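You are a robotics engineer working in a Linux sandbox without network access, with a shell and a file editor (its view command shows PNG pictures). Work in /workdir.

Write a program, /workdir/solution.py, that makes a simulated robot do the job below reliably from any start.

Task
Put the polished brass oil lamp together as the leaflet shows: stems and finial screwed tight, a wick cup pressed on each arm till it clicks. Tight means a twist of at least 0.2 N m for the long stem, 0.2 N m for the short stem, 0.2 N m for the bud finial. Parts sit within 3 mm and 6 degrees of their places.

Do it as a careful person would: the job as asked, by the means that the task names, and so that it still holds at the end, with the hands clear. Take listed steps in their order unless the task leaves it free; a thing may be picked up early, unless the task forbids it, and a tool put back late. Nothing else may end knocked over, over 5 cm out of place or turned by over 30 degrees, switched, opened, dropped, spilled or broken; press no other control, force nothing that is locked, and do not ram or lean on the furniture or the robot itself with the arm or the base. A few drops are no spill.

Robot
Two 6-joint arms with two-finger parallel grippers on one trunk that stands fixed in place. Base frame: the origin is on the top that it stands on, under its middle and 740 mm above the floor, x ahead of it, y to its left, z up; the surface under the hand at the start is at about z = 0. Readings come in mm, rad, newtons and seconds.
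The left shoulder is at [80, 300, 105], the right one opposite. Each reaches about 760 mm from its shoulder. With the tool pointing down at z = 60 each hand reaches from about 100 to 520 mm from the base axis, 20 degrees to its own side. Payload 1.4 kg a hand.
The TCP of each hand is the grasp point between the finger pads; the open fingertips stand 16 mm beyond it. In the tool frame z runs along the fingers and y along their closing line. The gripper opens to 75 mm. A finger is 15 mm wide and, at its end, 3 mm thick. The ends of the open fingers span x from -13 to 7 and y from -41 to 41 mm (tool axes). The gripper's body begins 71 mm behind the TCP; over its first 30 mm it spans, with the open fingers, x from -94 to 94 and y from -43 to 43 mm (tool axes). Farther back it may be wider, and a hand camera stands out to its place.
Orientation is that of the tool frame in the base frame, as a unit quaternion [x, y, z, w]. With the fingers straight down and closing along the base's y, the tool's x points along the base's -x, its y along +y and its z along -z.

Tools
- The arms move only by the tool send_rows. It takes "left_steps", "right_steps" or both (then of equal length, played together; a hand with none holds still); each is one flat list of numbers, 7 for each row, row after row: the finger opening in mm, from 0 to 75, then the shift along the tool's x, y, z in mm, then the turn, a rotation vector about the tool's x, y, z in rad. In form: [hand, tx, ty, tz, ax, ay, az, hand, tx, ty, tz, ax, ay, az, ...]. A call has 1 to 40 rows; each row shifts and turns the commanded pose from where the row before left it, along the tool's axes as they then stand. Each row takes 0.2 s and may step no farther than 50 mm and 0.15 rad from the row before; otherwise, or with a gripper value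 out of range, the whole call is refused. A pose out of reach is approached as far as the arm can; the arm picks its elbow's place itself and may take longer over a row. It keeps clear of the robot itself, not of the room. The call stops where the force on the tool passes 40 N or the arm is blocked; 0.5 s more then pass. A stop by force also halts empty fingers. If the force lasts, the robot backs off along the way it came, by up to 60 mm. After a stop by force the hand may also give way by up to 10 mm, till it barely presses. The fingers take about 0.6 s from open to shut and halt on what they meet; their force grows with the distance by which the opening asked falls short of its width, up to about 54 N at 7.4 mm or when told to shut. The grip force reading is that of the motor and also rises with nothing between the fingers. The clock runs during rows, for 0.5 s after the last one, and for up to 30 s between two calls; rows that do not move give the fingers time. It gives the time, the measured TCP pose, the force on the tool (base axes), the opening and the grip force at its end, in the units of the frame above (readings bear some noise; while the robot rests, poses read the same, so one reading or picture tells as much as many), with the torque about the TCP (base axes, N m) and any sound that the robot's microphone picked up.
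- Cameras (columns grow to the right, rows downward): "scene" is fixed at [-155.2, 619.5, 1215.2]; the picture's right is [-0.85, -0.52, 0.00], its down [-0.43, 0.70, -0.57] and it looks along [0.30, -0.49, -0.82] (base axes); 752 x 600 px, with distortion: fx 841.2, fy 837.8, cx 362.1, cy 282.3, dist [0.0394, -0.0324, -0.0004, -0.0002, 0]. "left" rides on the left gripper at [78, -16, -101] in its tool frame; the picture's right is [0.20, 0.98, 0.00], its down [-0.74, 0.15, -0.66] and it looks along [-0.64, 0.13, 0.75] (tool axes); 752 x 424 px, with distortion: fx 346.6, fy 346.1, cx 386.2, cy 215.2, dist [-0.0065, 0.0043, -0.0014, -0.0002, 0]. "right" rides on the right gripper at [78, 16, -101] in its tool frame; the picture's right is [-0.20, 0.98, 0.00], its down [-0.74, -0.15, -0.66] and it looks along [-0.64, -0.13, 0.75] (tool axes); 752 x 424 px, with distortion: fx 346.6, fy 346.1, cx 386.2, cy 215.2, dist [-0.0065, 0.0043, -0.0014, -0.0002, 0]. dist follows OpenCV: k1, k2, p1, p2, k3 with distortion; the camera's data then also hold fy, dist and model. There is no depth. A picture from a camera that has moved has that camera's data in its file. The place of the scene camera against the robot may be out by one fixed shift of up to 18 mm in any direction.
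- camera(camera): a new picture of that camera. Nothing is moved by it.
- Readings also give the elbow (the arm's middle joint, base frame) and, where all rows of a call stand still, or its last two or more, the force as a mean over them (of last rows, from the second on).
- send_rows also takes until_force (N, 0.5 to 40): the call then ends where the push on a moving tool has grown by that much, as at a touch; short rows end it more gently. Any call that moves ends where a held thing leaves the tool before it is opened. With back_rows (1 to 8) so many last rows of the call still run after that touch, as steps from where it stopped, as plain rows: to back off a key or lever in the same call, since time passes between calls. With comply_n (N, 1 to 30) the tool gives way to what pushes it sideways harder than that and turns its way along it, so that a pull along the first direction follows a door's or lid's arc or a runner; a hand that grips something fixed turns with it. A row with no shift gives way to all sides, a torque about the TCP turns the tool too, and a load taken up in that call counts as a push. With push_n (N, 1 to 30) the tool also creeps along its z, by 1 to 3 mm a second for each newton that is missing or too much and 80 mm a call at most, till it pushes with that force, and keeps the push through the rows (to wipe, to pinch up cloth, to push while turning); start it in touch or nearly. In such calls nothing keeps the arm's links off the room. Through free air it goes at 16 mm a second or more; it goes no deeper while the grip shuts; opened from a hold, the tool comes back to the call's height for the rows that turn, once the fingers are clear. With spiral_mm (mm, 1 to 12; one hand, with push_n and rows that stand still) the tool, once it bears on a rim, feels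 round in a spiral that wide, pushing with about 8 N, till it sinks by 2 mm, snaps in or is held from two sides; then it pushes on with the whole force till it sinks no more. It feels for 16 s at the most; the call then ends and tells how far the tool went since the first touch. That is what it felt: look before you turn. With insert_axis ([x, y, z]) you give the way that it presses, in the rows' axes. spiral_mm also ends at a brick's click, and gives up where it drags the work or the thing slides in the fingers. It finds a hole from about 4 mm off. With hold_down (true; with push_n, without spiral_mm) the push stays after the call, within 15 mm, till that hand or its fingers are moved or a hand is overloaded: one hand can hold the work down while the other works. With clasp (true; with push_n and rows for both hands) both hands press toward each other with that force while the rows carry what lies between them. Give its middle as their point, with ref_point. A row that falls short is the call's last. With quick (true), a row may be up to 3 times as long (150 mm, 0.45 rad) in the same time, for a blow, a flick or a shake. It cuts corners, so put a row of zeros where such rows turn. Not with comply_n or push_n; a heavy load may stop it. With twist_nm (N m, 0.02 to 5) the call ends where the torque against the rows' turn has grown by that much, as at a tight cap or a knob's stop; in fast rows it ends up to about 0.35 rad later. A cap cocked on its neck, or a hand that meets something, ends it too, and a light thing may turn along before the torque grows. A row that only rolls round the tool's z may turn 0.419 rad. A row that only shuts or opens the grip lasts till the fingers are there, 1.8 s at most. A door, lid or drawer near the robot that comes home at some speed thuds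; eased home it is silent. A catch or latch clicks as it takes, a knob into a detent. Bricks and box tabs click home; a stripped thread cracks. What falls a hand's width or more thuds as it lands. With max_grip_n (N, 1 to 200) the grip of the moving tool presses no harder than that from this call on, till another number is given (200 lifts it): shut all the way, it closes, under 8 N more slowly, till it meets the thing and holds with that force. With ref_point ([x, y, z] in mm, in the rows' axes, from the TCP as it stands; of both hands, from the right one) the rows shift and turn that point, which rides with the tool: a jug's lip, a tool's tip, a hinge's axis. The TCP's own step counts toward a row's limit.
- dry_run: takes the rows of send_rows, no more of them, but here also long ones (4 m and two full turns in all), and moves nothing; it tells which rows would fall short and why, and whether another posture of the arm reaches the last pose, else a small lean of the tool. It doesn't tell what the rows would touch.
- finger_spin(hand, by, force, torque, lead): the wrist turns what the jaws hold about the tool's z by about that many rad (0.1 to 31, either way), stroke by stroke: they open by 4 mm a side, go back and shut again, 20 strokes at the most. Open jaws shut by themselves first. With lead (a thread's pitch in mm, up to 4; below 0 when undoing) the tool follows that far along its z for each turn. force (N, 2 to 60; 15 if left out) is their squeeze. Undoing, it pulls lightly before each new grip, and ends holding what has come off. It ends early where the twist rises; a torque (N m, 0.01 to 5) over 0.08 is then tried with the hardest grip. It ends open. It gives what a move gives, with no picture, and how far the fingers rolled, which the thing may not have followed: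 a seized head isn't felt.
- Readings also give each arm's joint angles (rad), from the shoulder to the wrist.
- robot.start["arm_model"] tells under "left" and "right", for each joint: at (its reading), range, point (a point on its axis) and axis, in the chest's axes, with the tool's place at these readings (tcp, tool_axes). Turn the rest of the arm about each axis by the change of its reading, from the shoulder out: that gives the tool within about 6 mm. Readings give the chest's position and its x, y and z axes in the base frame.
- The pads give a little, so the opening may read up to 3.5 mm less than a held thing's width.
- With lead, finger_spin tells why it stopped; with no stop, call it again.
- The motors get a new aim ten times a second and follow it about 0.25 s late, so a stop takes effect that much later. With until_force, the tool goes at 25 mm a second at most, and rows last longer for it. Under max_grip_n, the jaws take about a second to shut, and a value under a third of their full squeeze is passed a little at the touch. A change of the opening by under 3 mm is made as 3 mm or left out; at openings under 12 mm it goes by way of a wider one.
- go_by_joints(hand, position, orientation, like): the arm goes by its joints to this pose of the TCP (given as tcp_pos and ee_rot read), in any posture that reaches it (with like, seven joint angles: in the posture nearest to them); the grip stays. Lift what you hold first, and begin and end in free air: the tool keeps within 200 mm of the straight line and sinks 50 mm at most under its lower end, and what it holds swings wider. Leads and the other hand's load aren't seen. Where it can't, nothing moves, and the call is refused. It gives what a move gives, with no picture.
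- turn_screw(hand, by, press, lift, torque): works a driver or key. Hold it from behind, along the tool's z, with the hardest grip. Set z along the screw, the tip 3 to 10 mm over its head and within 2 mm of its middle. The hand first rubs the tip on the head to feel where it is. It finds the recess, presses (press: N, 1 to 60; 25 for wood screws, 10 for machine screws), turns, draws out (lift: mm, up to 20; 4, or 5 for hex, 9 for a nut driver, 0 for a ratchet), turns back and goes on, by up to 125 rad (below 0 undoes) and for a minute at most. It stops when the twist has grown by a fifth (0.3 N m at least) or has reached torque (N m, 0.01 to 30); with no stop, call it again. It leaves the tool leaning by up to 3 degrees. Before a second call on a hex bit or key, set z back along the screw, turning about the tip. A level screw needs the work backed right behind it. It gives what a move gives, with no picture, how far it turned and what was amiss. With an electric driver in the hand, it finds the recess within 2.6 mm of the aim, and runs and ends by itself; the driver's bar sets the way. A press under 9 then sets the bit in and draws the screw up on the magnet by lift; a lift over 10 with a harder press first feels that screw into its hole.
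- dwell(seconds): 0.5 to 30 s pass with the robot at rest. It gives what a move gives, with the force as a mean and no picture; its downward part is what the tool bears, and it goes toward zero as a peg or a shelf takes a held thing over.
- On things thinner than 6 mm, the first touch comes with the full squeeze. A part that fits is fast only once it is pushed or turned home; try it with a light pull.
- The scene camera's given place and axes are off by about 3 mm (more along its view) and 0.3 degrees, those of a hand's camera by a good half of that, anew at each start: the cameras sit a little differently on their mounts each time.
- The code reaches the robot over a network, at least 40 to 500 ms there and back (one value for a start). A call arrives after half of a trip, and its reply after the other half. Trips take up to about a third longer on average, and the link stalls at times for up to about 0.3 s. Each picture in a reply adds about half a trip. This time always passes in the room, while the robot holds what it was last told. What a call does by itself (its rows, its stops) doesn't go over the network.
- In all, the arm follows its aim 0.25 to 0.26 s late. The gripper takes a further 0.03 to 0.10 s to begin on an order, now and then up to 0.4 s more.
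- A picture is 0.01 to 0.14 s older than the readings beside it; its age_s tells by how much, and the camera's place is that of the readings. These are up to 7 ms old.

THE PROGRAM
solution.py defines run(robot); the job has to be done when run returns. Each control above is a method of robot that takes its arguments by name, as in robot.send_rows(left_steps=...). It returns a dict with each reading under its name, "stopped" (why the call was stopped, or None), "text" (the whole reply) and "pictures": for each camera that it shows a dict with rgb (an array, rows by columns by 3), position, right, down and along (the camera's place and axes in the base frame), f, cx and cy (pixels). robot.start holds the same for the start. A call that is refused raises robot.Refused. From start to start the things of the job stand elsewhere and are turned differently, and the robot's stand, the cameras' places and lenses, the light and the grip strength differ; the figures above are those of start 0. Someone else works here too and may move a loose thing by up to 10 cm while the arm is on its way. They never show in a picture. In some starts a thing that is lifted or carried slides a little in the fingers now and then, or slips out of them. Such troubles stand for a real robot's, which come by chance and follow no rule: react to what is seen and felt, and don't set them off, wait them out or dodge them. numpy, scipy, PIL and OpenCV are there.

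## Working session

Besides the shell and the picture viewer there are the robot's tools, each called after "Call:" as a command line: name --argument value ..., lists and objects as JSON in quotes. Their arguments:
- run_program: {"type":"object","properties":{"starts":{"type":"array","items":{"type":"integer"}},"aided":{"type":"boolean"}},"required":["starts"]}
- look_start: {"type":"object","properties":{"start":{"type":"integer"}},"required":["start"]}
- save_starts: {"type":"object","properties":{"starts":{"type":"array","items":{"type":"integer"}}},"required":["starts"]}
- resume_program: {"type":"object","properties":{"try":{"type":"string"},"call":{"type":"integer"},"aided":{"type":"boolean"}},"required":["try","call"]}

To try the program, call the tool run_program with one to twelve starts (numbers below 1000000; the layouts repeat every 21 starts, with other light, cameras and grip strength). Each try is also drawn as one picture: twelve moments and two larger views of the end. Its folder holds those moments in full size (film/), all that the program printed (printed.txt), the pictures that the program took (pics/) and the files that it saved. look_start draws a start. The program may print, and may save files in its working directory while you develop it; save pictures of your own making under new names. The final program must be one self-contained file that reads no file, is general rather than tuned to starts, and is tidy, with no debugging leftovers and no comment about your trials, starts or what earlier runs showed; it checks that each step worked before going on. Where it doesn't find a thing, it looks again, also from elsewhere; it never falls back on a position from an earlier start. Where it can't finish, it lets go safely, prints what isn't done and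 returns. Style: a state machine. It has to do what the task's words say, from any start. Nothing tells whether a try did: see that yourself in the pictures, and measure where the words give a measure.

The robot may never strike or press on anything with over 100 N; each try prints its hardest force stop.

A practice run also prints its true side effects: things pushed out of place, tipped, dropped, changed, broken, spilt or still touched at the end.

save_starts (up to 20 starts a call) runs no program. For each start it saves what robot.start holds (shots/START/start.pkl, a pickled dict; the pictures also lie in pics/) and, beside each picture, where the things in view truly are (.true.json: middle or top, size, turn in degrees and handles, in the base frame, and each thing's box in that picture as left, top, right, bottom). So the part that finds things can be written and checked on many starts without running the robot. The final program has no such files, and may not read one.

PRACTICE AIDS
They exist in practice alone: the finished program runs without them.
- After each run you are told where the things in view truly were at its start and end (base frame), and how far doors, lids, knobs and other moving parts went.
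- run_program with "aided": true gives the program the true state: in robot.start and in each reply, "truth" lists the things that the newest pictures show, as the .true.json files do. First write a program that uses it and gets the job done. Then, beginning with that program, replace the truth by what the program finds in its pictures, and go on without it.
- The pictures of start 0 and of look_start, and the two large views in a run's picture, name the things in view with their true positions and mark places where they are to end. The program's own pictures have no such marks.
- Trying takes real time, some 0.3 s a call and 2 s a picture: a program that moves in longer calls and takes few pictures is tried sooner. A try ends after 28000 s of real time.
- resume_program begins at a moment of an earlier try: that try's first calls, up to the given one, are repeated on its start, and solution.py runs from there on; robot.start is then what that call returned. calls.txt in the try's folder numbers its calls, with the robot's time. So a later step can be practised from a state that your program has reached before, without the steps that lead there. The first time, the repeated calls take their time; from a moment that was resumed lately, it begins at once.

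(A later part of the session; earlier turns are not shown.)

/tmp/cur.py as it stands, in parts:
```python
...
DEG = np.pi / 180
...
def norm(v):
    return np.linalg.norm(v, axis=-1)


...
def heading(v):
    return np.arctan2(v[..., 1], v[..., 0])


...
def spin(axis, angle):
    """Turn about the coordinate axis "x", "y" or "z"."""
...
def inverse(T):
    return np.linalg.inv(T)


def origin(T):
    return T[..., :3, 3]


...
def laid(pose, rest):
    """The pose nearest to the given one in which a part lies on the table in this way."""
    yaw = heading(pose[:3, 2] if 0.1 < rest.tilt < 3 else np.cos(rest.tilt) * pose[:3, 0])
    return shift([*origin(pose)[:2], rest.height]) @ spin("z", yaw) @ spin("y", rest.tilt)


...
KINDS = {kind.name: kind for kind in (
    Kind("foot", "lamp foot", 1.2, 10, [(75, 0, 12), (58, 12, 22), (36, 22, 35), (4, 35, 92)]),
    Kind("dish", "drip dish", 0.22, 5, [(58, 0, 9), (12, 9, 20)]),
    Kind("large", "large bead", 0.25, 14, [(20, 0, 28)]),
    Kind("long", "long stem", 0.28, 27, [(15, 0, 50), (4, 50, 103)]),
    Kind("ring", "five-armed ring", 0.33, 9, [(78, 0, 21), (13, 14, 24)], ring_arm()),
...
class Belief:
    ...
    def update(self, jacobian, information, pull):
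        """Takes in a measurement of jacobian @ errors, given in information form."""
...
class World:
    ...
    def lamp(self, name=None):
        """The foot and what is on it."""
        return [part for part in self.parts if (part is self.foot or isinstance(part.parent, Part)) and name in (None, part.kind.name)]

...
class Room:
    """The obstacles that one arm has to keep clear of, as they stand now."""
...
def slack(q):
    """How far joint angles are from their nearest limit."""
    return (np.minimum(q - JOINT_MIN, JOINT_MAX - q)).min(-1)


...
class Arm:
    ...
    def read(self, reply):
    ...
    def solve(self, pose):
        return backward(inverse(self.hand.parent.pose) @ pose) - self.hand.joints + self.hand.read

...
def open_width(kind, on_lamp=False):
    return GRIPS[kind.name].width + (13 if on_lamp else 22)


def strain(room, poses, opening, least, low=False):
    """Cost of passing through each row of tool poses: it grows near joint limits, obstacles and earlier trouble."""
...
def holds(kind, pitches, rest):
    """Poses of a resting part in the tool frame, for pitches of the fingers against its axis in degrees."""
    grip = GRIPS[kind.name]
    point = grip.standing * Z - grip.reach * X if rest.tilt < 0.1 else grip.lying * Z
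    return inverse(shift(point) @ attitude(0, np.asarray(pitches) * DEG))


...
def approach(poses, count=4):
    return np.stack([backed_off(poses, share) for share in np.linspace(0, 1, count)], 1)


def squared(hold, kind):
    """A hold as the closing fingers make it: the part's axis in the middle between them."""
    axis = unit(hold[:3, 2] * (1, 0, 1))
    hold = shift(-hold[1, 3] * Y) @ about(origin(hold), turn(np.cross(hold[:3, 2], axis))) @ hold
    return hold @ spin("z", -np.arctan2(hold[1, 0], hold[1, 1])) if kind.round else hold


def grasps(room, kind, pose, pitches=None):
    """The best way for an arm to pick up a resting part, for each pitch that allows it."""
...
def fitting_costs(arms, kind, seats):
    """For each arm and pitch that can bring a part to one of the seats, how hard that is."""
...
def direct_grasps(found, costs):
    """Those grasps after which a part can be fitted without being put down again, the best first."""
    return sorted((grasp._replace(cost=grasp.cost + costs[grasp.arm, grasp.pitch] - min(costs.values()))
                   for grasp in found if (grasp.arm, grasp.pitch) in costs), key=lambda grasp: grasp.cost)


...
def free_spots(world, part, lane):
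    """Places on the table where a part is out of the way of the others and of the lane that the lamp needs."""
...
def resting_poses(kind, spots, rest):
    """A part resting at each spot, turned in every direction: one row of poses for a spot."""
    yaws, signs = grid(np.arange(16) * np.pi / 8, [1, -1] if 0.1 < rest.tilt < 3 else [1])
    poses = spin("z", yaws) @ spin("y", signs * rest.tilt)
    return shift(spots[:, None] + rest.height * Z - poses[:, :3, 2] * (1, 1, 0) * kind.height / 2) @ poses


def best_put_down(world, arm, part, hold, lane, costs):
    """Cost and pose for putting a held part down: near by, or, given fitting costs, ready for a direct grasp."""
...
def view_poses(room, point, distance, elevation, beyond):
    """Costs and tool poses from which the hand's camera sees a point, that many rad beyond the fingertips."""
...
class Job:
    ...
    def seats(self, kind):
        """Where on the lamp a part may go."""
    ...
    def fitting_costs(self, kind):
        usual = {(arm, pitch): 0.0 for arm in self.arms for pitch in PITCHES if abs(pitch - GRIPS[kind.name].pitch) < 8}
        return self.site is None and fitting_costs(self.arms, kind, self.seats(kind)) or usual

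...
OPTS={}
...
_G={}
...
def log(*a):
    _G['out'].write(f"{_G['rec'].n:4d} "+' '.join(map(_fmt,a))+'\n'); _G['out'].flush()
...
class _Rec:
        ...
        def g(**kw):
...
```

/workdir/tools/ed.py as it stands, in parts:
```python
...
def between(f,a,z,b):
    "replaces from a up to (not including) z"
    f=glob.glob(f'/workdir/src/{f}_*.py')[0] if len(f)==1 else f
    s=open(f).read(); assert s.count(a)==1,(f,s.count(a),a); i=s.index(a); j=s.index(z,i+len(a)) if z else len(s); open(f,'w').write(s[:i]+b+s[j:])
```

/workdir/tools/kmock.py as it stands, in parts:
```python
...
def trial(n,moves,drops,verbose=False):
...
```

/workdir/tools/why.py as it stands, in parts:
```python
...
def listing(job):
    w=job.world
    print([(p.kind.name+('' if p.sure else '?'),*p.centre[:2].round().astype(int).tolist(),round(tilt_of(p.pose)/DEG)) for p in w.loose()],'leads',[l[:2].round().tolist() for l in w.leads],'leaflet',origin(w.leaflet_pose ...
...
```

```bash
cd /workdir && cat src/e_world.py; cat tools/kmock.py
```

```text
LEAFLET_WIDTH, LEAFLET_DEPTH, LEAFLET_HEIGHT, LEAFLET_LEAN = 420.0, 193.0, 265.0, 0.577


def resting_sigma(pose, across, yaw):
    """Uncertainty of a part on the table, given that of its place and its direction."""
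    if 0.1 < tilt_of(pose) < 3:
        return [across, across, 0.7, 0.015, 0.015, yaw]
    return [across, across, 0.25, 0.002, 0.002, yaw]


class World:
    """What the cameras have shown so far."""

    def __init__(self, robot):
        self.robot = robot
        self.belief = Belief()
        self.hands = {side: Hand(self.belief, side) for side in SIDES}
        self.scene_camera = None
        self.parts = []
        self.foot = None
        self.leads = []                 # places of brass that has not been recognised
        self.bad_poses = []             # tool poses at which something has gone wrong
        self.dropped = set()            # kinds of which one has fallen
        self.leaflet, self.leaflet_pixel, self.leaflet_evidence = None, None, -1.0
        self.scene_table = False        # where the scene camera has shown the table
        self.table_axes = np.eye(2)
        self.table_corners = (STAND[:, None, :2] + circle(60, 0, 8)[:, :2]).reshape(-1, 2)
        self.last_scene = None
        self.unseen = np.zeros((0, 3))  # places on the table that a search has still to look at

    def loose(self, kind=None):
        return [part for part in self.parts if not part.parent and part is not self.foot and kind in (None, part.kind)]

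    def sure_parts(self):
        return [part for part in self.parts if part.sure]

    def lamp(self, name=None):
        """The foot and what is on it."""
        return [part for part in self.parts if (part is self.foot or isinstance(part.parent, Part)) and name in (None, part.kind.name)]

    def forget(self, part):
        self.parts.remove(part)
        self.belief.remove(part)

    def spread(self, frame, against, point):
        """Jacobian and covariance of one frame's pose against another, about a point."""
        jacobian = frame.jacobian(point) - against.jacobian(point)
        return jacobian, jacobian @ self.belief.cov @ jacobian.T

    def take_picture(self, name):
        data = self.robot.camera(camera=name)["pictures"][name]
        if name == "scene" and not self.scene_camera:
            pose = shift(data["position"])
            pose[:3, :3] = Rotation.from_matrix(np.c_[data["right"], data["down"], data["along"]]).as_matrix()
            self.scene_camera = Frame(self.belief, None, pose, [10, 10, 10, 0.006, 0.006, 0.006])
        picture = Picture(data, self.scene_camera if name == "scene" else self.hands[name].camera, list(self.hands.values()))
        if name == "scene":
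            self.last_scene = picture
        self._find_table(picture)
        return picture

    def look(self, name):
        """Takes a picture and brings everything up to date. Returns the parts that were found in it."""
        picture = self.take_picture(name)
        seen = self._track(picture) + self._discover(picture)
        if len(self.unseen):
            self.unseen = self.unseen[[not self._in_view(picture, place, 0.85, cover)
                                       for cover in [picture.cover(self.lamp())] for place in self.unseen]]
        return seen

    def _in_view(self, picture, place, detail, cover):
        around = place + circle(25, 0, 6)
        return (picture.detail(place) > detail and self._steep(picture, place) and picture.inside(picture.pixels(place))
                and not picture.hidden(around).any() and not sample(cover, picture.pixels(around)).all())

    def _measure(self, picture, part, new=False):
        jacobian, cov = self.spread(part, picture.camera, part.centre)
        fit = picture.fit(part.kind, part.pose, 2 * cov, picture.cover(other for other in self.parts if other is not part))
        if fit.good:
            if new:
                part.loosen([60, 60, 0, 0, 0, 0])
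            surprise = fit.twist @ np.linalg.pinv(cov, 1e-12) @ fit.twist
            trust = min(1.0, 12 / (6 + surprise))
            self.belief.update(jacobian, trust * fit.information, trust * fit.pull)
        return fit

    def _track(self, picture):
        def prominence(part):
            rim = apply(part.pose, circle(part.kind.radius, part.kind.height / 2, 8))
            return part.kind.size * picture.detail(part.centre) * (0.1 + np.mean(~picture.hidden(rim)))

        seen = []
        for part in sorted(self.sure_parts(), key=prominence, reverse=True):
            detail = picture.detail(part.centre)
            if detail * part.kind.size < 10 or detail < 0.6 and picture.camera is not self.scene_camera:
                continue
            fit = self._measure(picture, part)
            if fit.good:
                seen.append(part)
            elif not part.parent and fit.score < 0.5 and fit.shown > 0.3:
                area = picture.cover([part]) > 0
                gone = area.any() and picture.table[area].mean() > 0.4
                if part is self.foot:
                    part.loosen(gone * np.array([35, 35, 0, 0, 0, 0.3]))
                elif gone or fit.shown > 0.7 and detail > 1.1 and self._steep(picture, part.centre):
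                    self.forget(part)
                    self.leads.append(part.centre)
        return seen

    @staticmethod
    def _steep(picture, point):
        return unit(origin(picture.camera.pose) - point)[2] > 0.33

    def _blobs(self, picture):
        """Patches of brass on the table that no known part explains, the largest first, with their places."""
        brass = (picture.brass > 0.5) & ~grown(picture.cover(self.parts), 3)
        count, labels, stats, middles = cv2.connectedComponentsWithStats(shrunk(grown(brass, 1), 1).astype(np.uint8))
        for label in 1 + np.argsort(-stats[1:, cv2.CC_STAT_AREA]):
            place = picture.at_height(middles[label], 10)
            reach = min(norm(place - origin(hand.parent.pose)) for hand in self.hands.values())
            if (stats[label, cv2.CC_STAT_AREA] > 170 * picture.detail(place) ** 2 and reach < 770
                    and self.from_edge(place) > -150 and self._steep(picture, place)):
                blob = labels == label
                if picture.table[grown(blob, 4) & ~grown(blob, 2)].mean() > 0.3:
                    borders = cv2.findContours(blob.astype(np.uint8), cv2.RETR_EXTERNAL, cv2.CHAIN_APPROX_NONE)[0]
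                    yield cv2.drawContours(blob.astype(np.uint8), borders, -1, 1, -1) > 0, place

    def _discover(self, picture):
        """Recognises the brass that no sure part explains. Guesses are dropped where this picture shows more."""
        cover = picture.cover(self.sure_parts())
        self.leads = [lead for lead in self.leads if not self._in_view(picture, lead, 0.9, cover)]
        for part in self.loose():
            if not part.sure and self._in_view(picture, part.centre, min(1.1 * part.detail, 1.05), cover):
                self.forget(part)
        found = []
        for blob, place in self._blobs(picture):
            others = picture.cover(self.parts)
            if others[blob].mean() > 128:
                continue
            fitted = Counter(part.kind.name for part in self.parts if part.parent or part is self.foot)
            kinds = [kind for name, kind in KINDS.items() if fitted[name] < (5 if name == "cup" else 1)]
            quality, kind, pose, shown = picture.recognise(blob, others, kinds, self.dropped)
            likely = quality > 0.72 and shown > 0.4
            sure = (quality > 0.82 and shown > (0.6 if kind.size > 110 or quality > 0.97 else 0.85)
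                    and picture.detail(place) * kind.size > (48 if 50 < kind.size < 110 else 38))
            if sure or likely and self._vacant(place, 0):
                found.append(self._add(picture, kind, pose, sure))
            elif self._vacant(place, 10) and all(norm(place - lead) > 40 for lead in self.leads):
                self.leads.append(place)
        return [part for part in found if part in self.parts]

    def _vacant(self, place, margin):
        return all(norm((place - part.centre)[:2]) > part.kind.size / 2 + margin for part in self.parts if not part.parent)

    def _add(self, picture, kind, pose, sure):
        part = Part(self.belief, kind, laid(pose, rest_of(kind, pose)), resting_sigma(pose, 8, 0.1))
        part.sure, part.detail = sure, picture.detail(part.centre)
        for other in self.loose():
            twin = sure and other.kind is kind and kind.name != "cup"
            overlap = 0.8 * min(kind.radius, other.kind.radius) if other.sure else kind.radius + 8
            if twin or norm((other.centre - part.centre)[:2]) < overlap:
                self.forget(other)
                self.leads.append(other.centre)
        self.parts.append(part)
        self.leads = [lead for lead in self.leads if self._vacant(lead, 10)]
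        if sure:
            self._measure(picture, part, new=True)
            if kind.name == "foot":
                self.foot = part
        return part

    def _find_table(self, picture):
        """The table is taken to be a rectangle round all that was seen of it, turned to follow its edges."""
        places = np.stack(np.meshgrid(np.arange(-600, 1400, 10), np.arange(-1200, 1200, 10), [0]), -1)[:, :, 0]
        pixels, from_scene = picture.pixels(places), picture.camera is self.scene_camera
        redness = sample(picture.redness * picture.table, pixels) * picture.inside(pixels)
        redness *= from_scene or unit(origin(picture.camera.pose) - places)[..., 2] > 0.68
        if not redness.any():
            return
        table = grown(shrunk(redness > 0.6 * np.percentile(redness[redness > 0], 80), 3), 3)
        _, labels, stats, _ = cv2.connectedComponentsWithStats(table.astype(np.uint8))
        table &= stats[labels, cv2.CC_STAT_AREA] > (300 if from_scene else 80)
        points = np.vstack([places[table][:, :2], self.table_corners])
        self.table_corners = points[ConvexHull(points).vertices]
        if from_scene:
            self.scene_table |= table & picture.inside(pixels, 25)

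            def on_edges(axes):
                along, ends = places[self.scene_table][:, :2] @ axes, self.table_corners @ axes
                return ((along < ends.min(0) + 25) | (along > ends.max(0) - 25)).sum()

            self.table_axes = max(spin("z", np.arange(-45, 45) * DEG)[:, :2, :2], key=on_edges)

    def from_edge(self, points):
        """How far points are inside the edge of the table."""
        along, ends = points[..., :2] @ self.table_axes, self.table_corners @ self.table_axes
        return np.minimum(along - ends.min(0), ends.max(0) - along).min(-1)

    def find_leaflet(self):
        """Searches the last scene picture for the leaflet, and keeps the best find of all pictures."""
        def best(candidates, count):
            poses = spin("z", candidates[:, 0] * DEG) @ shift(candidates[:, [1, 2, 0]] * (1, 1, 0))
            evidence = np.concatenate([self._leaflet_evidence(poses[i:i + 800]) for i in range(0, len(poses), 800)])
            order = np.argsort(-evidence)[:count]
            return candidates[order], poses[order[0]], evidence[order[0]]

        candidates = best(np.stack(grid(np.arange(-70, 71, 5), np.arange(380, 760, 14), np.arange(-560, 561, 40)), -1), 40)[0]
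        for step in (1, 1, 0.5, 0.25):
            around = np.stack(grid([-2.5, 0, 2.5], [-12, -5, 0, 5, 12], [-20, 0, 20]), -1) * step
            candidates, pose, evidence = best((candidates[:, None] + around).reshape(-1, 3), 20)
        if evidence > self.leaflet_evidence:
            self.leaflet, self.leaflet_evidence = pose, evidence
            self.leaflet_pixel = self.last_scene.pixels(origin(pose))

    def leaflet_pose(self):
        """The middle of the leaflet's lower edge, with x pointing into it."""
        return shift(self.last_scene.at_height(self.leaflet_pixel, 0) - origin(self.leaflet)) @ self.leaflet

    def _leaflet_evidence(self, poses):
        """How well the leaflet's pale, leaning sheet at each pose stands out in the last scene picture."""
        picture = self.last_scene
        across, up = np.linspace(-1, 1, 11) * (LEAFLET_WIDTH / 2 - 15), np.linspace(20, LEAFLET_HEIGHT - 20, 4)
        border = np.array([(0, y, 0, 0, -1) for y in across] + [(LEAFLET_HEIGHT, y, 1, 0, 1) for y in across[::2]]
                          + [(z, side * LEAFLET_WIDTH / 2, 1, side, 0) for z in up for side in (-1, 1)])
        z, y, free, out_y, out_z = border.T
        edge, outward = np.c_[LEAFLET_LEAN * z, y, z], 11 * np.c_[LEAFLET_LEAN * out_z, out_y, out_z]
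        shown = ~picture.hidden(apply(poses, edge).reshape(-1, 3)).reshape(len(poses), -1)
        inner, outer = (picture.pixels(apply(poses, edge + sign * outward)) for sign in (-1, 1))
        pale = np.log(cv2.morphologyEx(picture.rgb[..., 2], cv2.MORPH_CLOSE, np.ones((5, 5))) + 10)
        step = np.clip((sample(pale, inner) - sample(pale, outer)) / 0.2, -0.3, 1)
        table = picture.table.astype(np.float32)
        return (shown * step * (1 - sample(table, inner)) * np.maximum(free, sample(table, outer))).mean(1)


"kinematic mock of the whole job with perfect sight: python tools/kmock.py FROM TO [moves] [drops] [v]"
exec(open('/workdir/tools/st.py').read().split('if __name__')[0])
exec(open('/workdir/tools/fake.py').read()); exec(open('/workdir/tools/why.py').read())
_real=World.look
def msend(self,path,**o):
    job=_G['job']; _G['rec'].n+=1; _G['rows']+=len(path); q=np.clip(path[-1],JOINT_MIN+.01,JOINT_MAX-.01)
    self.goal=self.sent=path[-1]; self.width=self.opening if self.opening>5 else GRIPS[(job.part or job.world.foot).kind.name].width
    self.hand.follow(q,round(self.width))
    if norm(self.push)>15: self.heard+='snap'
    if self.load and self.load in _G['drop'] and self.load.centre[2]>_G['drop'][self.load]:
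        p=self.load; del _G['drop'][p]; self.width=0; _G['fallen'].append((p.kind,p.centre)); raise Slipped('mock slip '+p.kind.name)
    return 'twist_nm' in o
def place(W,p,c,lo,hi,rest,rng,margin):
    for k in range(300):
        P=spin('z',rng.uniform(0,7))@spin('y',rest.tilt); P=shift((c+towards(rng.uniform(0,7))*rng.uniform(lo,hi+k/3)-P[:3,2]*p.kind.height/2)*(1,1,0)+rest.height*Z)@P
        cy=np.array(part_cylinders(p.kind,P)); ob=np.vstack([STAND]+[x for o in W.parts if o is not p and not o.parent for x in part_cylinders(o.kind,o.pose)])
        L=apply(inverse(W.leaflet_pose()),np.c_[cy[:,:2],0*cy[:,0]]); m=apply(P,p.kind.height/2*Z)
        reach=distances(m[None,:2],STAND[3:,:2]).min()
        if (distances(cy[:,:2],ob[:,:2])-cy[:,2:3]-ob[:,2]).min()>margin and (np.maximum(-L[:,0],np.abs(L[:,1])-210)-cy[:,2]).min()>margin and (W.from_edge(cy)-cy[:,2]).min()>20 and 130<reach<max(620,distances(c[None,:2],STAND[3:,:2]).min()):
            p.put(None,P,[1]*6); log('MOCK',p.kind.name,c,'->',p.centre,round(rest.tilt/DEG)); return
def mlook(W,name):
    job=_G['job']; _G['rec'].n+=1; rng=_G['rng']
    if job.part in _G['move'] and not job.part.parent and norm(origin(job.arm.hand.pose)-job.part.centre)<120:
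        _G['move'].remove(job.part); place(W,job.part,job.part.centre,50,100,rest_of(job.part.kind,job.part.pose),rng,10)
    while _G['fallen']:
        k,c=_G['fallen'].pop(); p=Part(W.belief,k,np.eye(4),[1]*6); p.sure=True; W.parts.append(p)
        place(W,p,c,0,45,k.rests[rng.integers(len(k.rests))] if k.name in('cup','large','small') else k.usual_rest,rng,1)
    for p in W.parts: p.sure=True
    W.unseen=W.unseen[:0]
    return list(W.parts)
def trial(n,moves,drops,verbose=False):
    World.look=_real; job=fake(n%21); W=job.world; rng=np.random.default_rng(n); World.look=mlook; Arm.send=msend
    for k in set(ORDER):
        while len(W.loose(KINDS[k]))<ORDER.count(k):
            p=Part(W.belief,KINDS[k],np.eye(4),[1]*6); p.sure=True; W.parts.append(p); place(W,p,np.array([170,150.,0]),0,60,p.kind.usual_rest,rng,25)
    L=W.loose(); _G.update(rng=rng,rows=0,fallen=[],move=[L[i] for i in rng.permutation(13)[:moves]],drop={L[i]:rng.uniform(35,80) for i in rng.permutation(13)[:drops]},replay=1,cpu=time.process_time(),f0=0)
    if verbose: _G['out']=sys.stdout
    for a in job.arms: a.send([a.resting()])
    state=job.take_stock; OPTS.update(fails=moves+drops+4)
    try:
        while state: state=job.step(state)
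    except _Stop: pass
    return job
if __name__=='__main__':
    _print=print
    def print(*a): log('PRINT',*a); _G['said'].append(' '.join(map(str,a)))
    A=[int(a) for a in sys.argv[1:] if a.isdigit()]+[0,0]
    for n in range(A[0],A[1]):
        job=trial(n,A[2],A[3],'v' in sys.argv); said=Counter(s for s in _G['said'] if 'not where' not in s and 'mock' not in s)
        txt='' if 'v' in sys.argv else _G['out'].getvalue()
        _print(n,'OK' if not job.todo else f'FAIL {len(job.todo)} {job.part and (job.part.kind.name,job.part.centre.round(),round(tilt_of(job.part.pose)/DEG))}','puts',txt.count('STATE put_down'),'cpu',round(time.process_time()-_G['cpu']),dict(said) or '',flush=True)
```

```bash
cd /workdir && python tools/kmock.py 3 4 0 0 v 2>&1 | grep -E "grasp|indirect|put down|PRINT|MOCK|OK|FAIL|fit cost" | cut -c1-200 | head -70
```

```text
   7 indirect 1.97 []
   7 grasp cup [296.  -21.   10.6] right 15 0.23 False lean 0.00
  18 put down [ 265. -225.    0.] 1.75
  40 indirect 3.10 []
  40 grasp finial [ 184.  -150.    12.8] right -95 0.66 False lean 0.00
  52 put down [ 290.  -376.9   14.6] 2.46
  60 grasp dish [132.  494.   10.2] left 35 0.58 True lean 0.00
  71 fit cost 2.74
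  87 grasp large [242. 375.  14.] left 35 0.68 True lean -0.00
 100 fit cost 1.15
 116 indirect 3.46 []
 116 grasp long [493.  383.   13.4] left -65 0.77 False lean -7.97
 128 put down [434.7 272.6  15.2] 2.70
 135 grasp long [415.  225.   13.4] left 65 1.28 True lean -0.00
 146 fit cost 4.76
 187 grasp ring [454.   -9.   11.9] left 35 0.21 True lean 0.00
 200 fit cost 1.59
 217 grasp small [368.  357.    9.9] left 35 0.40 True lean 0.00
 229 fit cost 2.94
 245 indirect 3.84 []
 245 grasp short [529.  519.   12.9] left -55 1.22 False lean -7.97
 257 put down [440.  434.5  14.2] 2.66
 264 grasp short [440.  400.   12.9] left 65 1.33 True lean 0.00
 275 fit cost 3.23
 316 grasp star [302.  520.   10.8] left 45 0.89 True lean 0.00
 328 fit cost 1.88
 347 grasp finial [ 290.  -350.    12.8] right 75 0.88 True lean -0.00
 359 fit cost 2.56
 400 grasp cup [153.  180.   10.6] right 45 1.15 True lean 0.00
 415 fit cost 0.61
 438 grasp cup [ 265.  -225.    10.6] left 45 1.06 True lean 0.00
 452 fit cost 0.45
 474 grasp cup [ 404.  -186.    10.6] right 45 1.02 True lean -0.00
 488 fit cost 1.55
 510 grasp cup [ 364.  -249.    10.6] right 45 5.15 True lean -0.00
 525 fit cost 6.32
 545 indirect 11.04 []
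 545 grasp cup [ 492.  -279.    10.6] right 15 0.24 False lean 0.00
 556 put down [ 390. -250.    0.] 10.83
 563 indirect 10.72 []
 563 grasp cup [ 390.  -250.    10.6] right 15 0.24 False lean 0.00
 573 put down [ 390. -225.    0.] 10.62
 580 indirect 10.69 []
 580 grasp cup [ 390.  -225.    10.6] right 15 0.24 False lean 0.00
 590 put down [ 390. -225.    0.] 10.60
 597 indirect 10.69 []
 597 grasp cup [ 390.  -225.    10.6] right 15 0.24 False lean 0.00
 607 put down [ 390. -225.    0.] 10.60
 614 indirect 10.69 []
 614 grasp cup [ 390.  -225.    10.6] right 15 0.24 False lean 0.00
 624 put down [ 390. -225.    0.] 10.60
 631 indirect 10.69 []
 631 grasp cup [ 390.  -225.    10.6] right 15 0.24 False lean -0.00
 641 put down [ 390. -225.    0.] 10.60
 648 indirect 10.69 []
 648 grasp cup [ 390.  -225.    10.6] right 15 0.24 False lean -0.00
 658 put down [ 390. -225.    0.] 10.60
 665 indirect 10.69 []
 665 grasp cup [ 390.  -225.    10.6] right 15 0.24 False lean -0.00
 675 put down [ 390. -225.    0.] 10.60
 682 indirect 10.69 []
 682 grasp cup [ 390.  -225.    10.6] right 15 0.24 False lean -0.00
 692 put down [ 390. -225.    0.] 10.60
 699 indirect 10.69 []
 699 grasp cup [ 390.  -225.    10.6] right 15 0.24 False lean -0.00
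 709 put down [ 390. -225.    0.] 10.60
 716 indirect 10.69 []
 716 grasp cup [ 390.  -225.    10.6] right 15 0.24 False lean -0.00
 726 put down [ 390. -225.    0.] 10.60
 733 indirect 10.69 []
```

```bash
cd /workdir && cat tools/why.py; cat tools/fake.py; cat tools/py; ls tools; cat tools/build.py
```

```text
def why(job,part,top=3):
    kind=part.kind
    poses,pitches,awk=grasp_poses(kind,part.pose,None)
    for arm in job.arms:
        room=Room(arm,[part],alone=True)
        q=arm.solve(approach(poses)); sp=slack(q).min(1); ok=np.flatnonzero(sp>0.04)
        print(arm.side,'poses',len(poses),'reachable',len(ok),'best slack %.2f'%sp.max())
        if len(ok):
            gap=room.clearance(q[ok].reshape(-1,6),open_width(kind)-11,None,True).reshape(len(ok),-1).min(1)
            for i in np.argsort(-gap)[:top]: print('   gap %.1f slack %.2f pitch %d awk %.1f'%(gap[i],sp[ok[i]],pitches[ok[i]],awk[ok[i]]),'z',(poses[ok[i]][:3,2]*10).round())
def listing(job):
    w=job.world
    print([(p.kind.name+('' if p.sure else '?'),*p.centre[:2].round().astype(int).tolist(),round(tilt_of(p.pose)/DEG)) for p in w.loose()],'leads',[l[:2].round().tolist() for l in w.leads],'leaflet',origin(w.leaflet_pose()),round(heading(w.leaflet[:3,0])/DEG),'site',job.site)
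def near(job,arm,q,opening,without=(),top=2):
    w=job.world; names=[]; cyl=[]
    for p in w.parts:
        if p not in without and p is not arm.load:
            for c in part_cylinders(p.kind,p.pose): cyl.append(c); names.append(p.kind.name)
    cyl=np.vstack([cyl,STAND]); names+=['stand%d'%i for i in range(len(STAND))]
    c,r=arm.balls(np.array(q),opening,arm.load)
    across=distances(c[:,:2],cyl[:,:2])-cyl[:,2]; up=np.maximum(cyl[:,3]-c[:,2:],c[:,2:]-cyl[:,4])
    g=np.where((across>0)&(up>0),np.hypot(across,up),np.maximum(across,up))-r[:,None]; g[:UPPER_ARM_BALLS,-len(STAND):]=500
    out=[]
    for j in np.argsort(g.min(0))[:top]:
        i=g[:,j].argmin(); out.append('%s %.0f ball%d %s at %s'%(names[j],g[i,j],i,apply(inverse(arm.pose_at(np.array(q))),c[i]).round(),c[i].round()))
    return ' | '.join(out)
def qs(r,n,side):
    d=[d for k,_,d in pickle.load(open(rundir(r)+'/log.pkl','rb')) if d['n']==n and k=='send_rows'][0]
    q=np.array(d[side+'_joint angles'])[[0,1,3,4,5,6]]-(0,0,0,0,np.pi/2,0); q[[0,4,5]]*=-SIDES[side]; return q
"a Job filled from the truth of a saved start (exec inside tools/py)"
from layouts import things
class _R:
    class Refused(Exception): pass
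    def __init__(s,S): s.start=S
    def camera(s,camera): return s.start
def tpose(t):
    k=KINDS[_NAME[t['name']]]; c=np.array(t['centre'],float)
    if t['tilt']>45:
        r=k.usual_rest; P=spin('z',t['yaw']*DEG)@spin('y',r.tilt); return k,shift((c-P[:3,2]*k.height/2)*(1,1,0)+r.height*Z)@P
    return k,shift(c*(1,1,0))@spin('z',(t['yaw']+18)*DEG)
def fake(n):
    _G['rec']=_Dummy(); _G['out']=io.StringIO(); _G['said']=[]
    S=pickle.load(open(f'/workdir/shots/{n}/start.pkl','rb')); job=_G['job']=Job(_R(S)); W=job.world
    W._discover=lambda p:[]; W.look('scene'); T=things(n)
    if n+21<40: T+=[t for t in things(n+21) if not any(u['name']==t['name'] and norm(np.array(u['centre'])-t['centre'])<20 for u in T)]
    for t in T:
        if t['name']=='leaflet':
            a=wrap(t['yaw']*DEG+np.pi/2,np.pi); W.leaflet=shift(np.array(t['centre'])*(1,1,0))@spin('z',a)@shift(-96*X); W.leaflet_pixel=W.last_scene.pixels(origin(W.leaflet)); continue
        k,P=tpose(t); p=Part(W.belief,k,P,[1]*6); p.sure=True; W.parts.append(p)
        if k.name=='foot': W.foot=p
    if W.leaflet is None: W.find_leaflet()
    W.take_picture('left'); W.take_picture('right')
    return job
#!/bin/bash
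# runs stdin with everything of st.py in scope
(echo "exec(open('/workdir/tools/st.py').read().split('if __name__')[0])"; cat) > /tmp/snip_$$.py; python /tmp/snip_$$.py "$@"; rm /tmp/snip_$$.py
armov.py
build.py
cal0.py
cal1.py
cal2.py
cal3.py
crops.py
det.py
det2.py
e
ed.py
edgestat.py
fake.py
feed.py
hyper.py
kmock.py
layouts.py
ld.py
lg.py
mock.py
mont.py
moves.py
py
rect.py
shapefit.py
st.py
tr
track0.py
trackall.sh
why.py
wrap.py
zoom.py
"build.py [dev [RUNDIR CALL] [stop=N]|final]: concatenates src/*.py -> lamp.py (+ solution.py)"
import glob,sys,re
code=''.join(open(f).read().rstrip()+'\n\n\n' for f in sorted(glob.glob('/workdir/src/*.py'))).rstrip()+'\n'
open('/workdir/lamp.py','w').write(code+'\ndef log(*a): pass\n')
if 'final' in sys.argv: open('/workdir/solution.py','w').write(''.join(l for l in code.splitlines(True) if not l.rstrip().endswith('# DEV')))
if 'dev' in sys.argv:
    opts=dict(a.split('=',1) for a in sys.argv[2:])
    open('/workdir/solution.py','w').write(code+f'\n\nOPTS={opts!r}\n'+open('/workdir/tools/wrap.py').read())
```

```bash
cd /workdir && cat > /tmp/l3.py <<'E'
import sys
sys.argv=['x']
exec(open('/workdir/tools/kmock.py').read().split("if __name__=='__main__':\n    _print")[0])
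_print=print
def print(*a): log('PRINT',*a); _G['said'].append(' '.join(map(str,a)))
OPTS.update(steps=14)
job=trial(3,0,0); W=job.world
print=_print
print(len(job.todo), W.foot.centre); listing(job)
k=KINDS['cup']
for s in job.seats(k): print('seat',origin(s.pose),heading(origin(s.pose)-W.foot.centre)/DEG)
for c in W.lamp('cup'): print('cup',heading(origin(c.pose)-W.foot.centre)/DEG)
print({(a.side,p):round(c,2) for (a,p),c in fitting_costs(job.arms,k,job.seats(k)).items()})
part=job.part
for arm in job.arms:
    print(arm.side,[(g.pitch,round(g.cost,1)) for g in grasps(Room(arm,[part],alone=True),k,laid(part.pose,k.usual_rest))])
E
python /tmp/l3.py 2>&1 | cut -c1-600
```

```text
13 [260.    0.   45.5]
[('large', 242, 375, 0), ('ring', 454, -9, 0), ('small', 368, 357, 0), ('star', 302, 520, 0), ('long', 493, 383, 92), ('short', 529, 519, 92), ('finial', 290, -350, 94), ('cup', 265, -225, 0), ('cup', 404, -186, 0), ('cup', 492, -279, 0), ('cup', 364, -249, 0), ('cup', 153, 180, 0)] leads [] leaflet [566.1 247.    0. ] -3 site None
Traceback (most recent call last):
  File "/tmp/l3.py", line 11, in <module>
    for s in job.seats(k): print('seat',origin(s.pose),heading(origin(s.pose)-W.foot.centre)/DEG)
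             ~~~~~~~~~^^^
  File "/tmp/cur.py", line 1787, in seats
    bottom, tip = STACK[kind.name]
                  ~~~~~^^^^^^^^^^^
KeyError: 'cup'
```

```bash
cd /workdir && sed -i 's/OPTS.update(steps=14)/OPTS.update(steps=24)/' /tmp/l3.py && python /tmp/l3.py 2>&1 | cut -c1-600
```

```text
1 [260.    0.   45.5]
[('cup', 390, -225, 0)] leads [] leaflet [566.1 247.    0. ] -3 site None
seat [304.5  51.2 146.2] 48.99999999999996
cup 120.99999999999997
cup -167.00000000000003
cup -23.000000000000025
cup -95.00000000000001
{('left', np.int64(35)): np.float64(5.29), ('left', np.int64(45)): np.float64(2.62), ('left', np.int64(49)): np.float64(2.53), ('left', np.int64(52)): np.float64(2.7)}
left []
right [(np.int64(-35), np.float64(1.6)), (np.int64(-25), np.float64(1.0)), (np.int64(-15), np.float64(0.7)), (np.int64(-5), np.float64(0.5)), (np.int64(5), np.float64(0.3)), (np.int64(15), np.float64(0.2)), (np.int64(25), np.float64(0.2)), (np.int64(35), np.float64(0.3)), (np.int64(45), np.float64(1.1)), (np.int64(49), np.float64(2.7))]
```

```bash
cd /workdir && tools/e <<'E'
between('g','def best_put_down(','def view_poses(','''def best_put_down(world, arm, part, hold, lane, costs):
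    """Cost and pose for putting a held part down: near by and ready for a direct grasp."""
    kind = part.kind
    rooms = [Room(each, [part], alone=True) for each in (arm, arm.other)]
    spots, gaps = free_spots(world, part, lane)
    poses, rough = [], []
    for rest in kind.rests:
        rows = resting_poses(kind, spots, rest)
        poses.append(rows.reshape(-1, 4, 4))
        spare = np.max([slack(each.solve(approach(poses[-1] @ flip @ inverse(holds(kind, pitch, rest)), 2))).min(1)
                        - 0.1 * (extra - min(costs.values())) for (each, pitch), extra in costs.items()
                        for flip in spin("z", np.array([0, np.pi]))], 0).reshape(rows.shape[:2])
        if not rest.lying:
            spare[:] = spare.max(1, keepdims=True)
        cost = norm(spots - part.centre) / 300 + 3 * np.exp(-gaps / 30) + (rest is not kind.usual_rest)
        rough.append((cost[:, None] + 3 * np.exp(-np.maximum(spare, -0.1) / 0.13)).ravel())
    poses, rough = np.concatenate(poses), np.concatenate(rough)
    tools = approach(poses @ inverse(squared(hold, kind)), 3)
    spare = slack(arm.solve(tools)).min(1)
    usable = np.flatnonzero((spare > 0.06) & (tools[:, 0, 2, 2] < -np.cos(57 * DEG)))
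    order = usable[np.argsort((rough + 3 * np.exp(-np.maximum(spare, 0) / 0.13))[usable])][:600]
    cost = rough[order] + strain(rooms[0], tools[order], open_width(kind), 4, low=True)
    best, tried = (np.inf, None), []
    for i in np.argsort(cost):
        pose = poses[order[i]]
        if cost[i] + 0.5 >= best[0] or len(tried) == 40:
            break
        if not any(np.allclose(pose[:, 2:], other[:, 2:], atol=0.01) for other in tried):
            tried.append(pose)
            found = [grasp for room in rooms for grasp in grasps(room, kind, pose, [pitch for each, pitch in costs if each is room.arm])]
            total = cost[i] + min([grasp.cost for grasp in direct_grasps(found, costs)] + [10])
            best = (total, pose) if total < best[0] else best
    return best


''')
E
grep -n "Rest\b\|0.1 < rest.tilt\|0.1 < tilt_of\|rest.tilt" src/*.py; cat src/b_shapes.py
```

```text
src/b_shapes.py:27:Rest = namedtuple("Rest", "tilt height")                # a way to lie on the table; height of the part's origin
src/b_shapes.py:31:    return min(kind.rests, key=lambda rest: abs(rest.tilt - tilt_of(pose)))
src/b_shapes.py:36:    yaw = heading(pose[:3, 2] if 0.1 < rest.tilt < 3 else np.cos(rest.tilt) * pose[:3, 0])
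src/b_shapes.py:37:    return shift([*origin(pose)[:2], rest.height]) @ spin("z", yaw) @ spin("y", rest.tilt)
src/b_shapes.py:94:                rests.append(Rest(abs(heading(along)), a[0] * along[1] - a[1] * along[0]))
src/b_shapes.py:96:            rests = [Rest(0, 0), Rest(np.pi / 2, self.radius)]
src/b_shapes.py:98:            rests = [Rest(0, 0), Rest(58 * DEG, 9.4), Rest(np.pi / 2, 17.7), Rest(np.pi, self.height)]
src/d_vision.py:247:                lying = 0.1 < rest.tilt < 3
src/d_vision.py:249:                    pose = shift(rest.height * Z) @ spin("z", yaw) @ spin("y", rest.tilt)
src/e_world.py:6:    if 0.1 < tilt_of(pose) < 3:
src/g_plan.py:52:    point = grip.standing * Z - grip.reach * X if rest.tilt < 0.1 else grip.lying * Z
src/g_plan.py:60:    if 0.1 < rest.tilt < 3:
src/g_plan.py:170:    yaws, signs = grid(np.arange(16) * np.pi / 8, [1, -1] if 0.1 < rest.tilt < 3 else [1])
src/g_plan.py:171:    poses = spin("z", yaws) @ spin("y", signs * rest.tilt)
# ------------------------------------------------------------------------------------------------------- parts

# Turned outlines as (radius, height), from the bottom up.
PROFILES = {
    "foot": [(74.7, 0), (74.9, 4.5), (65, 10), (57.6, 14.8), (44, 20.5), (19.1, 31.2), (21, 32), (21, 34.6),
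             (3.7, 34.6), (3.7, 88.3), (2.7, 91)],
    "dish": [(40, 0), (50, 3), (58.1, 7.6), (58.1, 8.6), (11, 8.6), (12.2, 20.3)],
    "large": [(13.8, 0), (14, 0.9), (11.5, 3.5), (15.7, 6.5), (20, 11.5), (20.5, 12.7), (20.3, 15.2), (15.8, 20.9),
              (10.8, 24.7), (13.1, 28)],
    "long": [(14.8, 0), (14.8, 11.9), (8.9, 17.8), (10.9, 20.9), (9, 23.6), (8.9, 31.2), (13.4, 40.2), (13.5, 50.1),
             (3.6, 50.1), (3.6, 100), (2.4, 103)],
    "ring": [(15, 0), (15.1, 10.7), (11.5, 12.9), (12, 19), (13, 23.9)],
    "small": [(10.9, 0), (14, 3.9), (14.9, 9.8), (14.5, 14), (11.1, 19.9)],
    "short": [(13.8, 0), (13.8, 11.8), (7.8, 19.8), (9, 26.3), (12.8, 30.1), (12.8, 38.1), (3.6, 38.1), (3.6, 66.7),
              (2.5, 69.1)],
    "star": [(11, 0), (11, 17), (12, 21.5)],
    "finial": [(13.8, 0), (13.8, 12.1), (6.4, 18.1), (11.2, 24.3), (12.6, 29.8), (11.4, 34.8), (4.5, 46.7), (0.9, 54)],
    "cup": [(11.4, 0), (11.4, 1.2), (5.5, 5), (13, 8.7), (16.6, 11.3), (17.8, 17.5), (18.8, 21.2)],
    "seat": [(5.5, 0), (8.8, 3.6), (6.9, 8.8), (9.2, 12.1), (9.5, 13.8), (2.9, 13.8), (2.8, 19.4), (2, 20.8)],
}
SPOKE = [(10.6, 5.1), (26.9, 10.4), (44.8, 4.2), (59.7, 5.7)]          # middle line of an arm of the ring
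SPOKE_RADIUS = 3.0
ARM_LENGTH = 67.8                                       # from the ring's axis to a peg
# The bowl of the star dish as (mean radius, swing toward its points, height).
STAR_BOWL = [(22, 0, 0), (33, 0, 3.5), (39.6, 2.8, 11), (39.6, 2.8, 12)]

Rest = namedtuple("Rest", "tilt height")                # a way to lie on the table; height of the part's origin


def rest_of(kind, pose):
    return min(kind.rests, key=lambda rest: abs(rest.tilt - tilt_of(pose)))


def laid(pose, rest):
    """The pose nearest to the given one in which a part lies on the table in this way."""
    yaw = heading(pose[:3, 2] if 0.1 < rest.tilt < 3 else np.cos(rest.tilt) * pose[:3, 0])
    return shift([*origin(pose)[:2], rest.height]) @ spin("z", yaw) @ spin("y", rest.tilt)


def circle(radius, height, count):
    return towards(np.arange(count) * 2 * np.pi / count) * radius + height * Z


def turned(profile):
    """A turned body as a list of convex point sets."""
    profile = np.array(profile, float)
    count = 64 if profile[:, 0].max() > 30 else 28
    edges = np.diff(profile, axis=0)
    hollow = edges[:-1, 0] * edges[1:, 1] < edges[:-1, 1] * edges[1:, 0]
    cuts = [0, *(np.flatnonzero(hollow) + 1), len(profile) - 1]
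    return [np.vstack([circle(r, h, count) for r, h in profile[a:b + 1]]) for a, b in zip(cuts, cuts[1:])]


def ring_arm():
    pieces = [piece + ARM_LENGTH * X for piece in turned(PROFILES["seat"])]
    for (x0, z0), (x1, z1) in zip(SPOKE, SPOKE[1:]):
        section = apply(spin("y", np.arctan2(x1 - x0, z1 - z0)), circle(SPOKE_RADIUS, 0, 12))
        pieces.append(np.vstack([section + (x0, 0, z0), section + (x1, 0, z1)]))
    return pieces


def star_point():
    pieces = []
    for first, last, count in ((-0.5, -0.25, 3), (-0.25, 0.25, 9), (0.25, 0.5, 3)):
        a = np.linspace(first, last, count) * FIFTH
        rims = [towards(a) * (r + swing * np.cos(5 * a))[:, None] + h * Z for r, swing, h in STAR_BOWL]
        pieces.append(np.vstack(rims + [-3 * X, STAR_BOWL[-1][2] * Z - 3 * X]))
    return pieces


class Kind:
    """What is known of a part beforehand: its outline, rough cylinders (radius, bottom, top) and mass in kg."""

    def __init__(self, name, title, mass, balance, cylinders, fifth=()):
        self.name, self.title, self.mass, self.balance = name, title, mass, balance
        self.cylinders = np.array(cylinders, float)
        self.round = not fifth
        self.pieces = turned(PROFILES[name]) + [apply(spin("z", k * FIFTH), p) for k in range(5) for p in fifth]
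        points = np.vstack(self.pieces)
        section = np.unique(np.c_[norm(points[:, :2]), points[:, 2]].round(1), axis=0)
        self.radius, self.height = section.max(0)
        self.size = max(2 * self.radius, self.height)
        self.screwed = name in ("long", "short", "finial")
        self.rests = self._rests(np.vstack([section, section * (-1, 1)]))
        self.usual_rest = self.rests[1 if self.screwed else 0]

    def _rests(self, section):
        """The sides of the hull that have the centre of mass above them."""
        hull = section[ConvexHull(section).vertices]
        rests = []
        for a, b in zip(hull, np.roll(hull, -1, 0)):
            along = unit(b - a)
            if along[1] >= 0 and 3.5 < ((0, self.balance) - a) @ along < norm(b - a) - 3.5:
                rests.append(Rest(abs(heading(along)), a[0] * along[1] - a[1] * along[0]))
        if self.name in ("large", "small"):
            rests = [Rest(0, 0), Rest(np.pi / 2, self.radius)]
        if self.name == "cup":
            rests = [Rest(0, 0), Rest(58 * DEG, 9.4), Rest(np.pi / 2, 17.7), Rest(np.pi, self.height)]
        return sorted(rests)[:1 if self.name == "foot" else None]


KINDS = {kind.name: kind for kind in (
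    Kind("foot", "lamp foot", 1.2, 10, [(75, 0, 12), (58, 12, 22), (36, 22, 35), (4, 35, 92)]),
    Kind("dish", "drip dish", 0.22, 5, [(58, 0, 9), (12, 9, 20)]),
    Kind("large", "large bead", 0.25, 14, [(20, 0, 28)]),
    Kind("long", "long stem", 0.28, 27, [(15, 0, 50), (4, 50, 103)]),
    Kind("ring", "five-armed ring", 0.33, 9, [(78, 0, 21), (13, 14, 24)], ring_arm()),
    Kind("small", "small bead", 0.15, 10, [(15, 0, 20)]),
    Kind("short", "short stem", 0.18, 21, [(14, 0, 38), (4, 38, 70)]),
    Kind("star", "star dish", 0.15, 7, [(42, 0, 12), (12, 12, 22)], star_point()),
    Kind("finial", "bud finial", 0.16, 20, [(14, 0, 40), (8, 40, 54)]),
    Kind("cup", "wick cup", 0.1, 12, [(11, 0, 7), (18.5, 7, 22)]),
)}
```

```bash
cd /workdir && tools/e <<'E'
sub('b','''Rest = namedtuple("Rest", "tilt height")                # a way to lie on the table; height of the part's origin

''','''
class Rest(namedtuple("Rest", "tilt height")):
    """A way to rest on the table, with the height of the part's origin."""

    @property
    def lying(self):
        return 0.1 < self.tilt < 3

''')
E
sed -i 's/0.1 < rest.tilt < 3/rest.lying/' src/b_shapes.py src/g_plan.py; sed -n 228,281p src/d_vision.py; time python tools/kmock.py 3 4 0 0
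```

```text
        _, green, blue = sample(self.rgb, self.pixels(points)).T
        if wick:
            return np.clip((np.median(blue / (green + 5)) - 0.62) / 0.12, -1, 1)
        return np.clip((0.68 - green.min() / (np.median(around[:, 1]) + 1)) / 0.2, -1, 1)

    def recognise(self, blob, others, kinds, dropped):
        """The part on the table that explains a blob of brass best, as (quality, kind, pose, shown). Only the
        kinds that have been dropped are likely to lie in an unusual way."""
        rows, columns = np.nonzero(blob)
        middle = np.array([columns.mean(), rows.mean()])
        half = 1.1 * max(np.ptp(rows), np.ptp(columns)) + 8
        zoom = 48 / half
        window = np.stack(np.meshgrid(np.arange(96), np.arange(96)), -1) / zoom + middle - half
        free = others == 0
        mine, brass, table = (sample(m.astype(np.float32), window)
                              for m in (blob, blob | (self.brass > 0.5) & free, self.table & ~blob & free))
        guesses = []
        for kind in kinds:
            for rest in kind.rests:
                lying = 0.1 < rest.tilt < 3
                for yaw in np.arange(24) * 15 * DEG if lying else [0] if kind.round else np.arange(12) * 6 * DEG:
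                    pose = shift(rest.height * Z) @ spin("z", yaw) @ spin("y", rest.tilt)
                    balance = apply(pose, kind.balance * Z)
                    place = self.at_height(middle, balance[2])
                    if not 0.6 < kind.size * self.detail(place) / (half - 8) < 3.5 - 1.5 * (not lying):
                        break
                    pose = shift(place - balance) @ pose
                    shape = filled([(p - middle + half) * zoom for _, p in self.hulls(kind, pose)], (96, 96))
                    left, top, width, height = cv2.boundingRect(shape)
                    if not width:
                        continue
                    shape = cv2.GaussianBlur(shape, (3, 3), 0)[top:top + height, left:left + width] / np.float32(255)
                    own, both, wrong = (cv2.matchTemplate(m, shape ** 2, cv2.TM_CCORR) for m in (mine, brass, table))
                    unseen = (shape ** 2).sum() - both - wrong
                    _, overlap, _, at = cv2.minMaxLoc(both / (both + mine.sum() - own + wrong + 0.2 * unseen))
                    found = self.at_height(middle + (np.array(at) - (left, top)) / zoom, balance[2])
                    pose = shift(found - place) @ pose
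                    odd = 0 if rest is kind.usual_rest else 0.01 if kind in dropped else 0.13
                    guesses.append((overlap - odd, overlap, odd, (kind, rest), pose))
        best, tried = (0.0, None, None, 0.0), Counter()
        for _, overlap, odd, (kind, rest), pose in sorted(guesses, key=lambda guess: -guess[0]):
            tried[kind, rest] += 1
            if overlap < 0.3 or len(tried) > 7 or tried[kind, rest] > (4 if kind in dropped else 2) or odd > 1.1 - best[0]:
                continue
            for wide in (1.0, 0.4):
                fit = self.fit(kind, pose, np.diag([4 * wide, 4 * wide, 2, 0.02, 0.02, 0.12 * wide]) ** 2, others)
                if fit.score > 0:
                    pose = moved_by(pose, fit)
            quality = (fit.score + np.sqrt(overlap)) / 2 + 0.1 * self.marks(kind, pose) - odd
            if quality > best[0]:
                best = (quality, kind, pose, fit.shown)
        return best


3 OK puts 5 cpu 30 
real	0m30.936s
user	0m28.683s
sys	0m2.052s
```

```bash
cd /workdir && sed -i 's/                lying = 0.1 < rest.tilt < 3\n//' src/d_vision.py && tools/e <<'E'
sub('d','''                lying = 0.1 < rest.tilt < 3
                for yaw in np.arange(24) * 15 * DEG if lying else''','''                for yaw in np.arange(24) * 15 * DEG if rest.lying else''')
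sub('d','(not lying):','(not rest.lying):')
E
(nohup python tools/kmock.py 21 63 3 3 > /tmp/km1.txt 2>&1 &) ; grep -n -B14 "no place" runs/030_start4/trace.txt | cut -c1-220 | head -60
```

```text
648-1268 PRINT pick: there is no free path
649-1268 STATE recover cup t=2072.9 cpu=117
650-1269 STATE choose cup t=2078.5 cpu=117
651-1269 STATE pick cup t=2078.5 cpu=117
652-1269 grasp cup [ 13.3 118.4  10.3] right 49 4.02 True lean 0.00
653-1274    look r n=1 | cup 0.87/1.0 err [-2.8 -0.7 -0.7] tilt 0/0 | foot 0.00/0.0 err [-0.6  2.  -0.6] tilt 0/0
654-1276    look r n=1 | cup 0.87/1.0 err [-2.3 -0.9 -0.7] tilt 0/0 | foot 0.00/0.0 err [-0.6  2.  -0.6] tilt 0/0
655-1281    look r n=1 | cup 0.74/1.0 err [-2.2 -0.5 -0.7] tilt 0/0 | foot 0.00/0.0 err [-0.6  2.  -0.6] tilt 0/0
656-1285    look r n=1 | cup 0.73/0.8 err [-2.7 -0.9 -1.2] tilt 1/1 | foot 0.00/0.0 err [-0.6  2.  -0.6] tilt 0/0
657-1285 STATE fit cup t= cpu=121
658-1285 fit cost 2.19
659-1285 PRINT fit: there is no free path
660-1285 STATE recover cup t= cpu=124
661-1286 STATE put_down cup t=2107.7 cpu=124
662:1286 PRINT put_down: there is no place to put the wick cup down
663-1286 STATE recover cup t=2107.7 cpu=125
664-1287 STATE put_down cup t=2109.2 cpu=125
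665:1287 PRINT put_down: there is no place to put the wick cup down
666-1287 STATE recover cup t=2109.2 cpu=126
667-1288 STATE put_down cup t=2110.6 cpu=126
668:1288 PRINT put_down: there is no place to put the wick cup down
669-1288 STATE recover cup t=2110.6 cpu=126
670-1289 STATE put_down cup t=2112.2 cpu=126
671:1289 PRINT put_down: there is no place to put the wick cup down
672-1289 STATE recover cup t=2112.2 cpu=127
673-1290 STATE put_down cup t=2113.7 cpu=127
674:1290 PRINT put_down: there is no place to put the wick cup down
675-1290 STATE recover cup t=2113.7 cpu=128
676-1291 STATE put_down cup t=2115.2 cpu=128
677:1291 PRINT put_down: there is no place to put the wick cup down
678-1291 STATE recover cup t=2115.2 cpu=128
679-1292 STATE put_down cup t=2116.7 cpu=128
680:1292 PRINT put_down: there is no place to put the wick cup down
```

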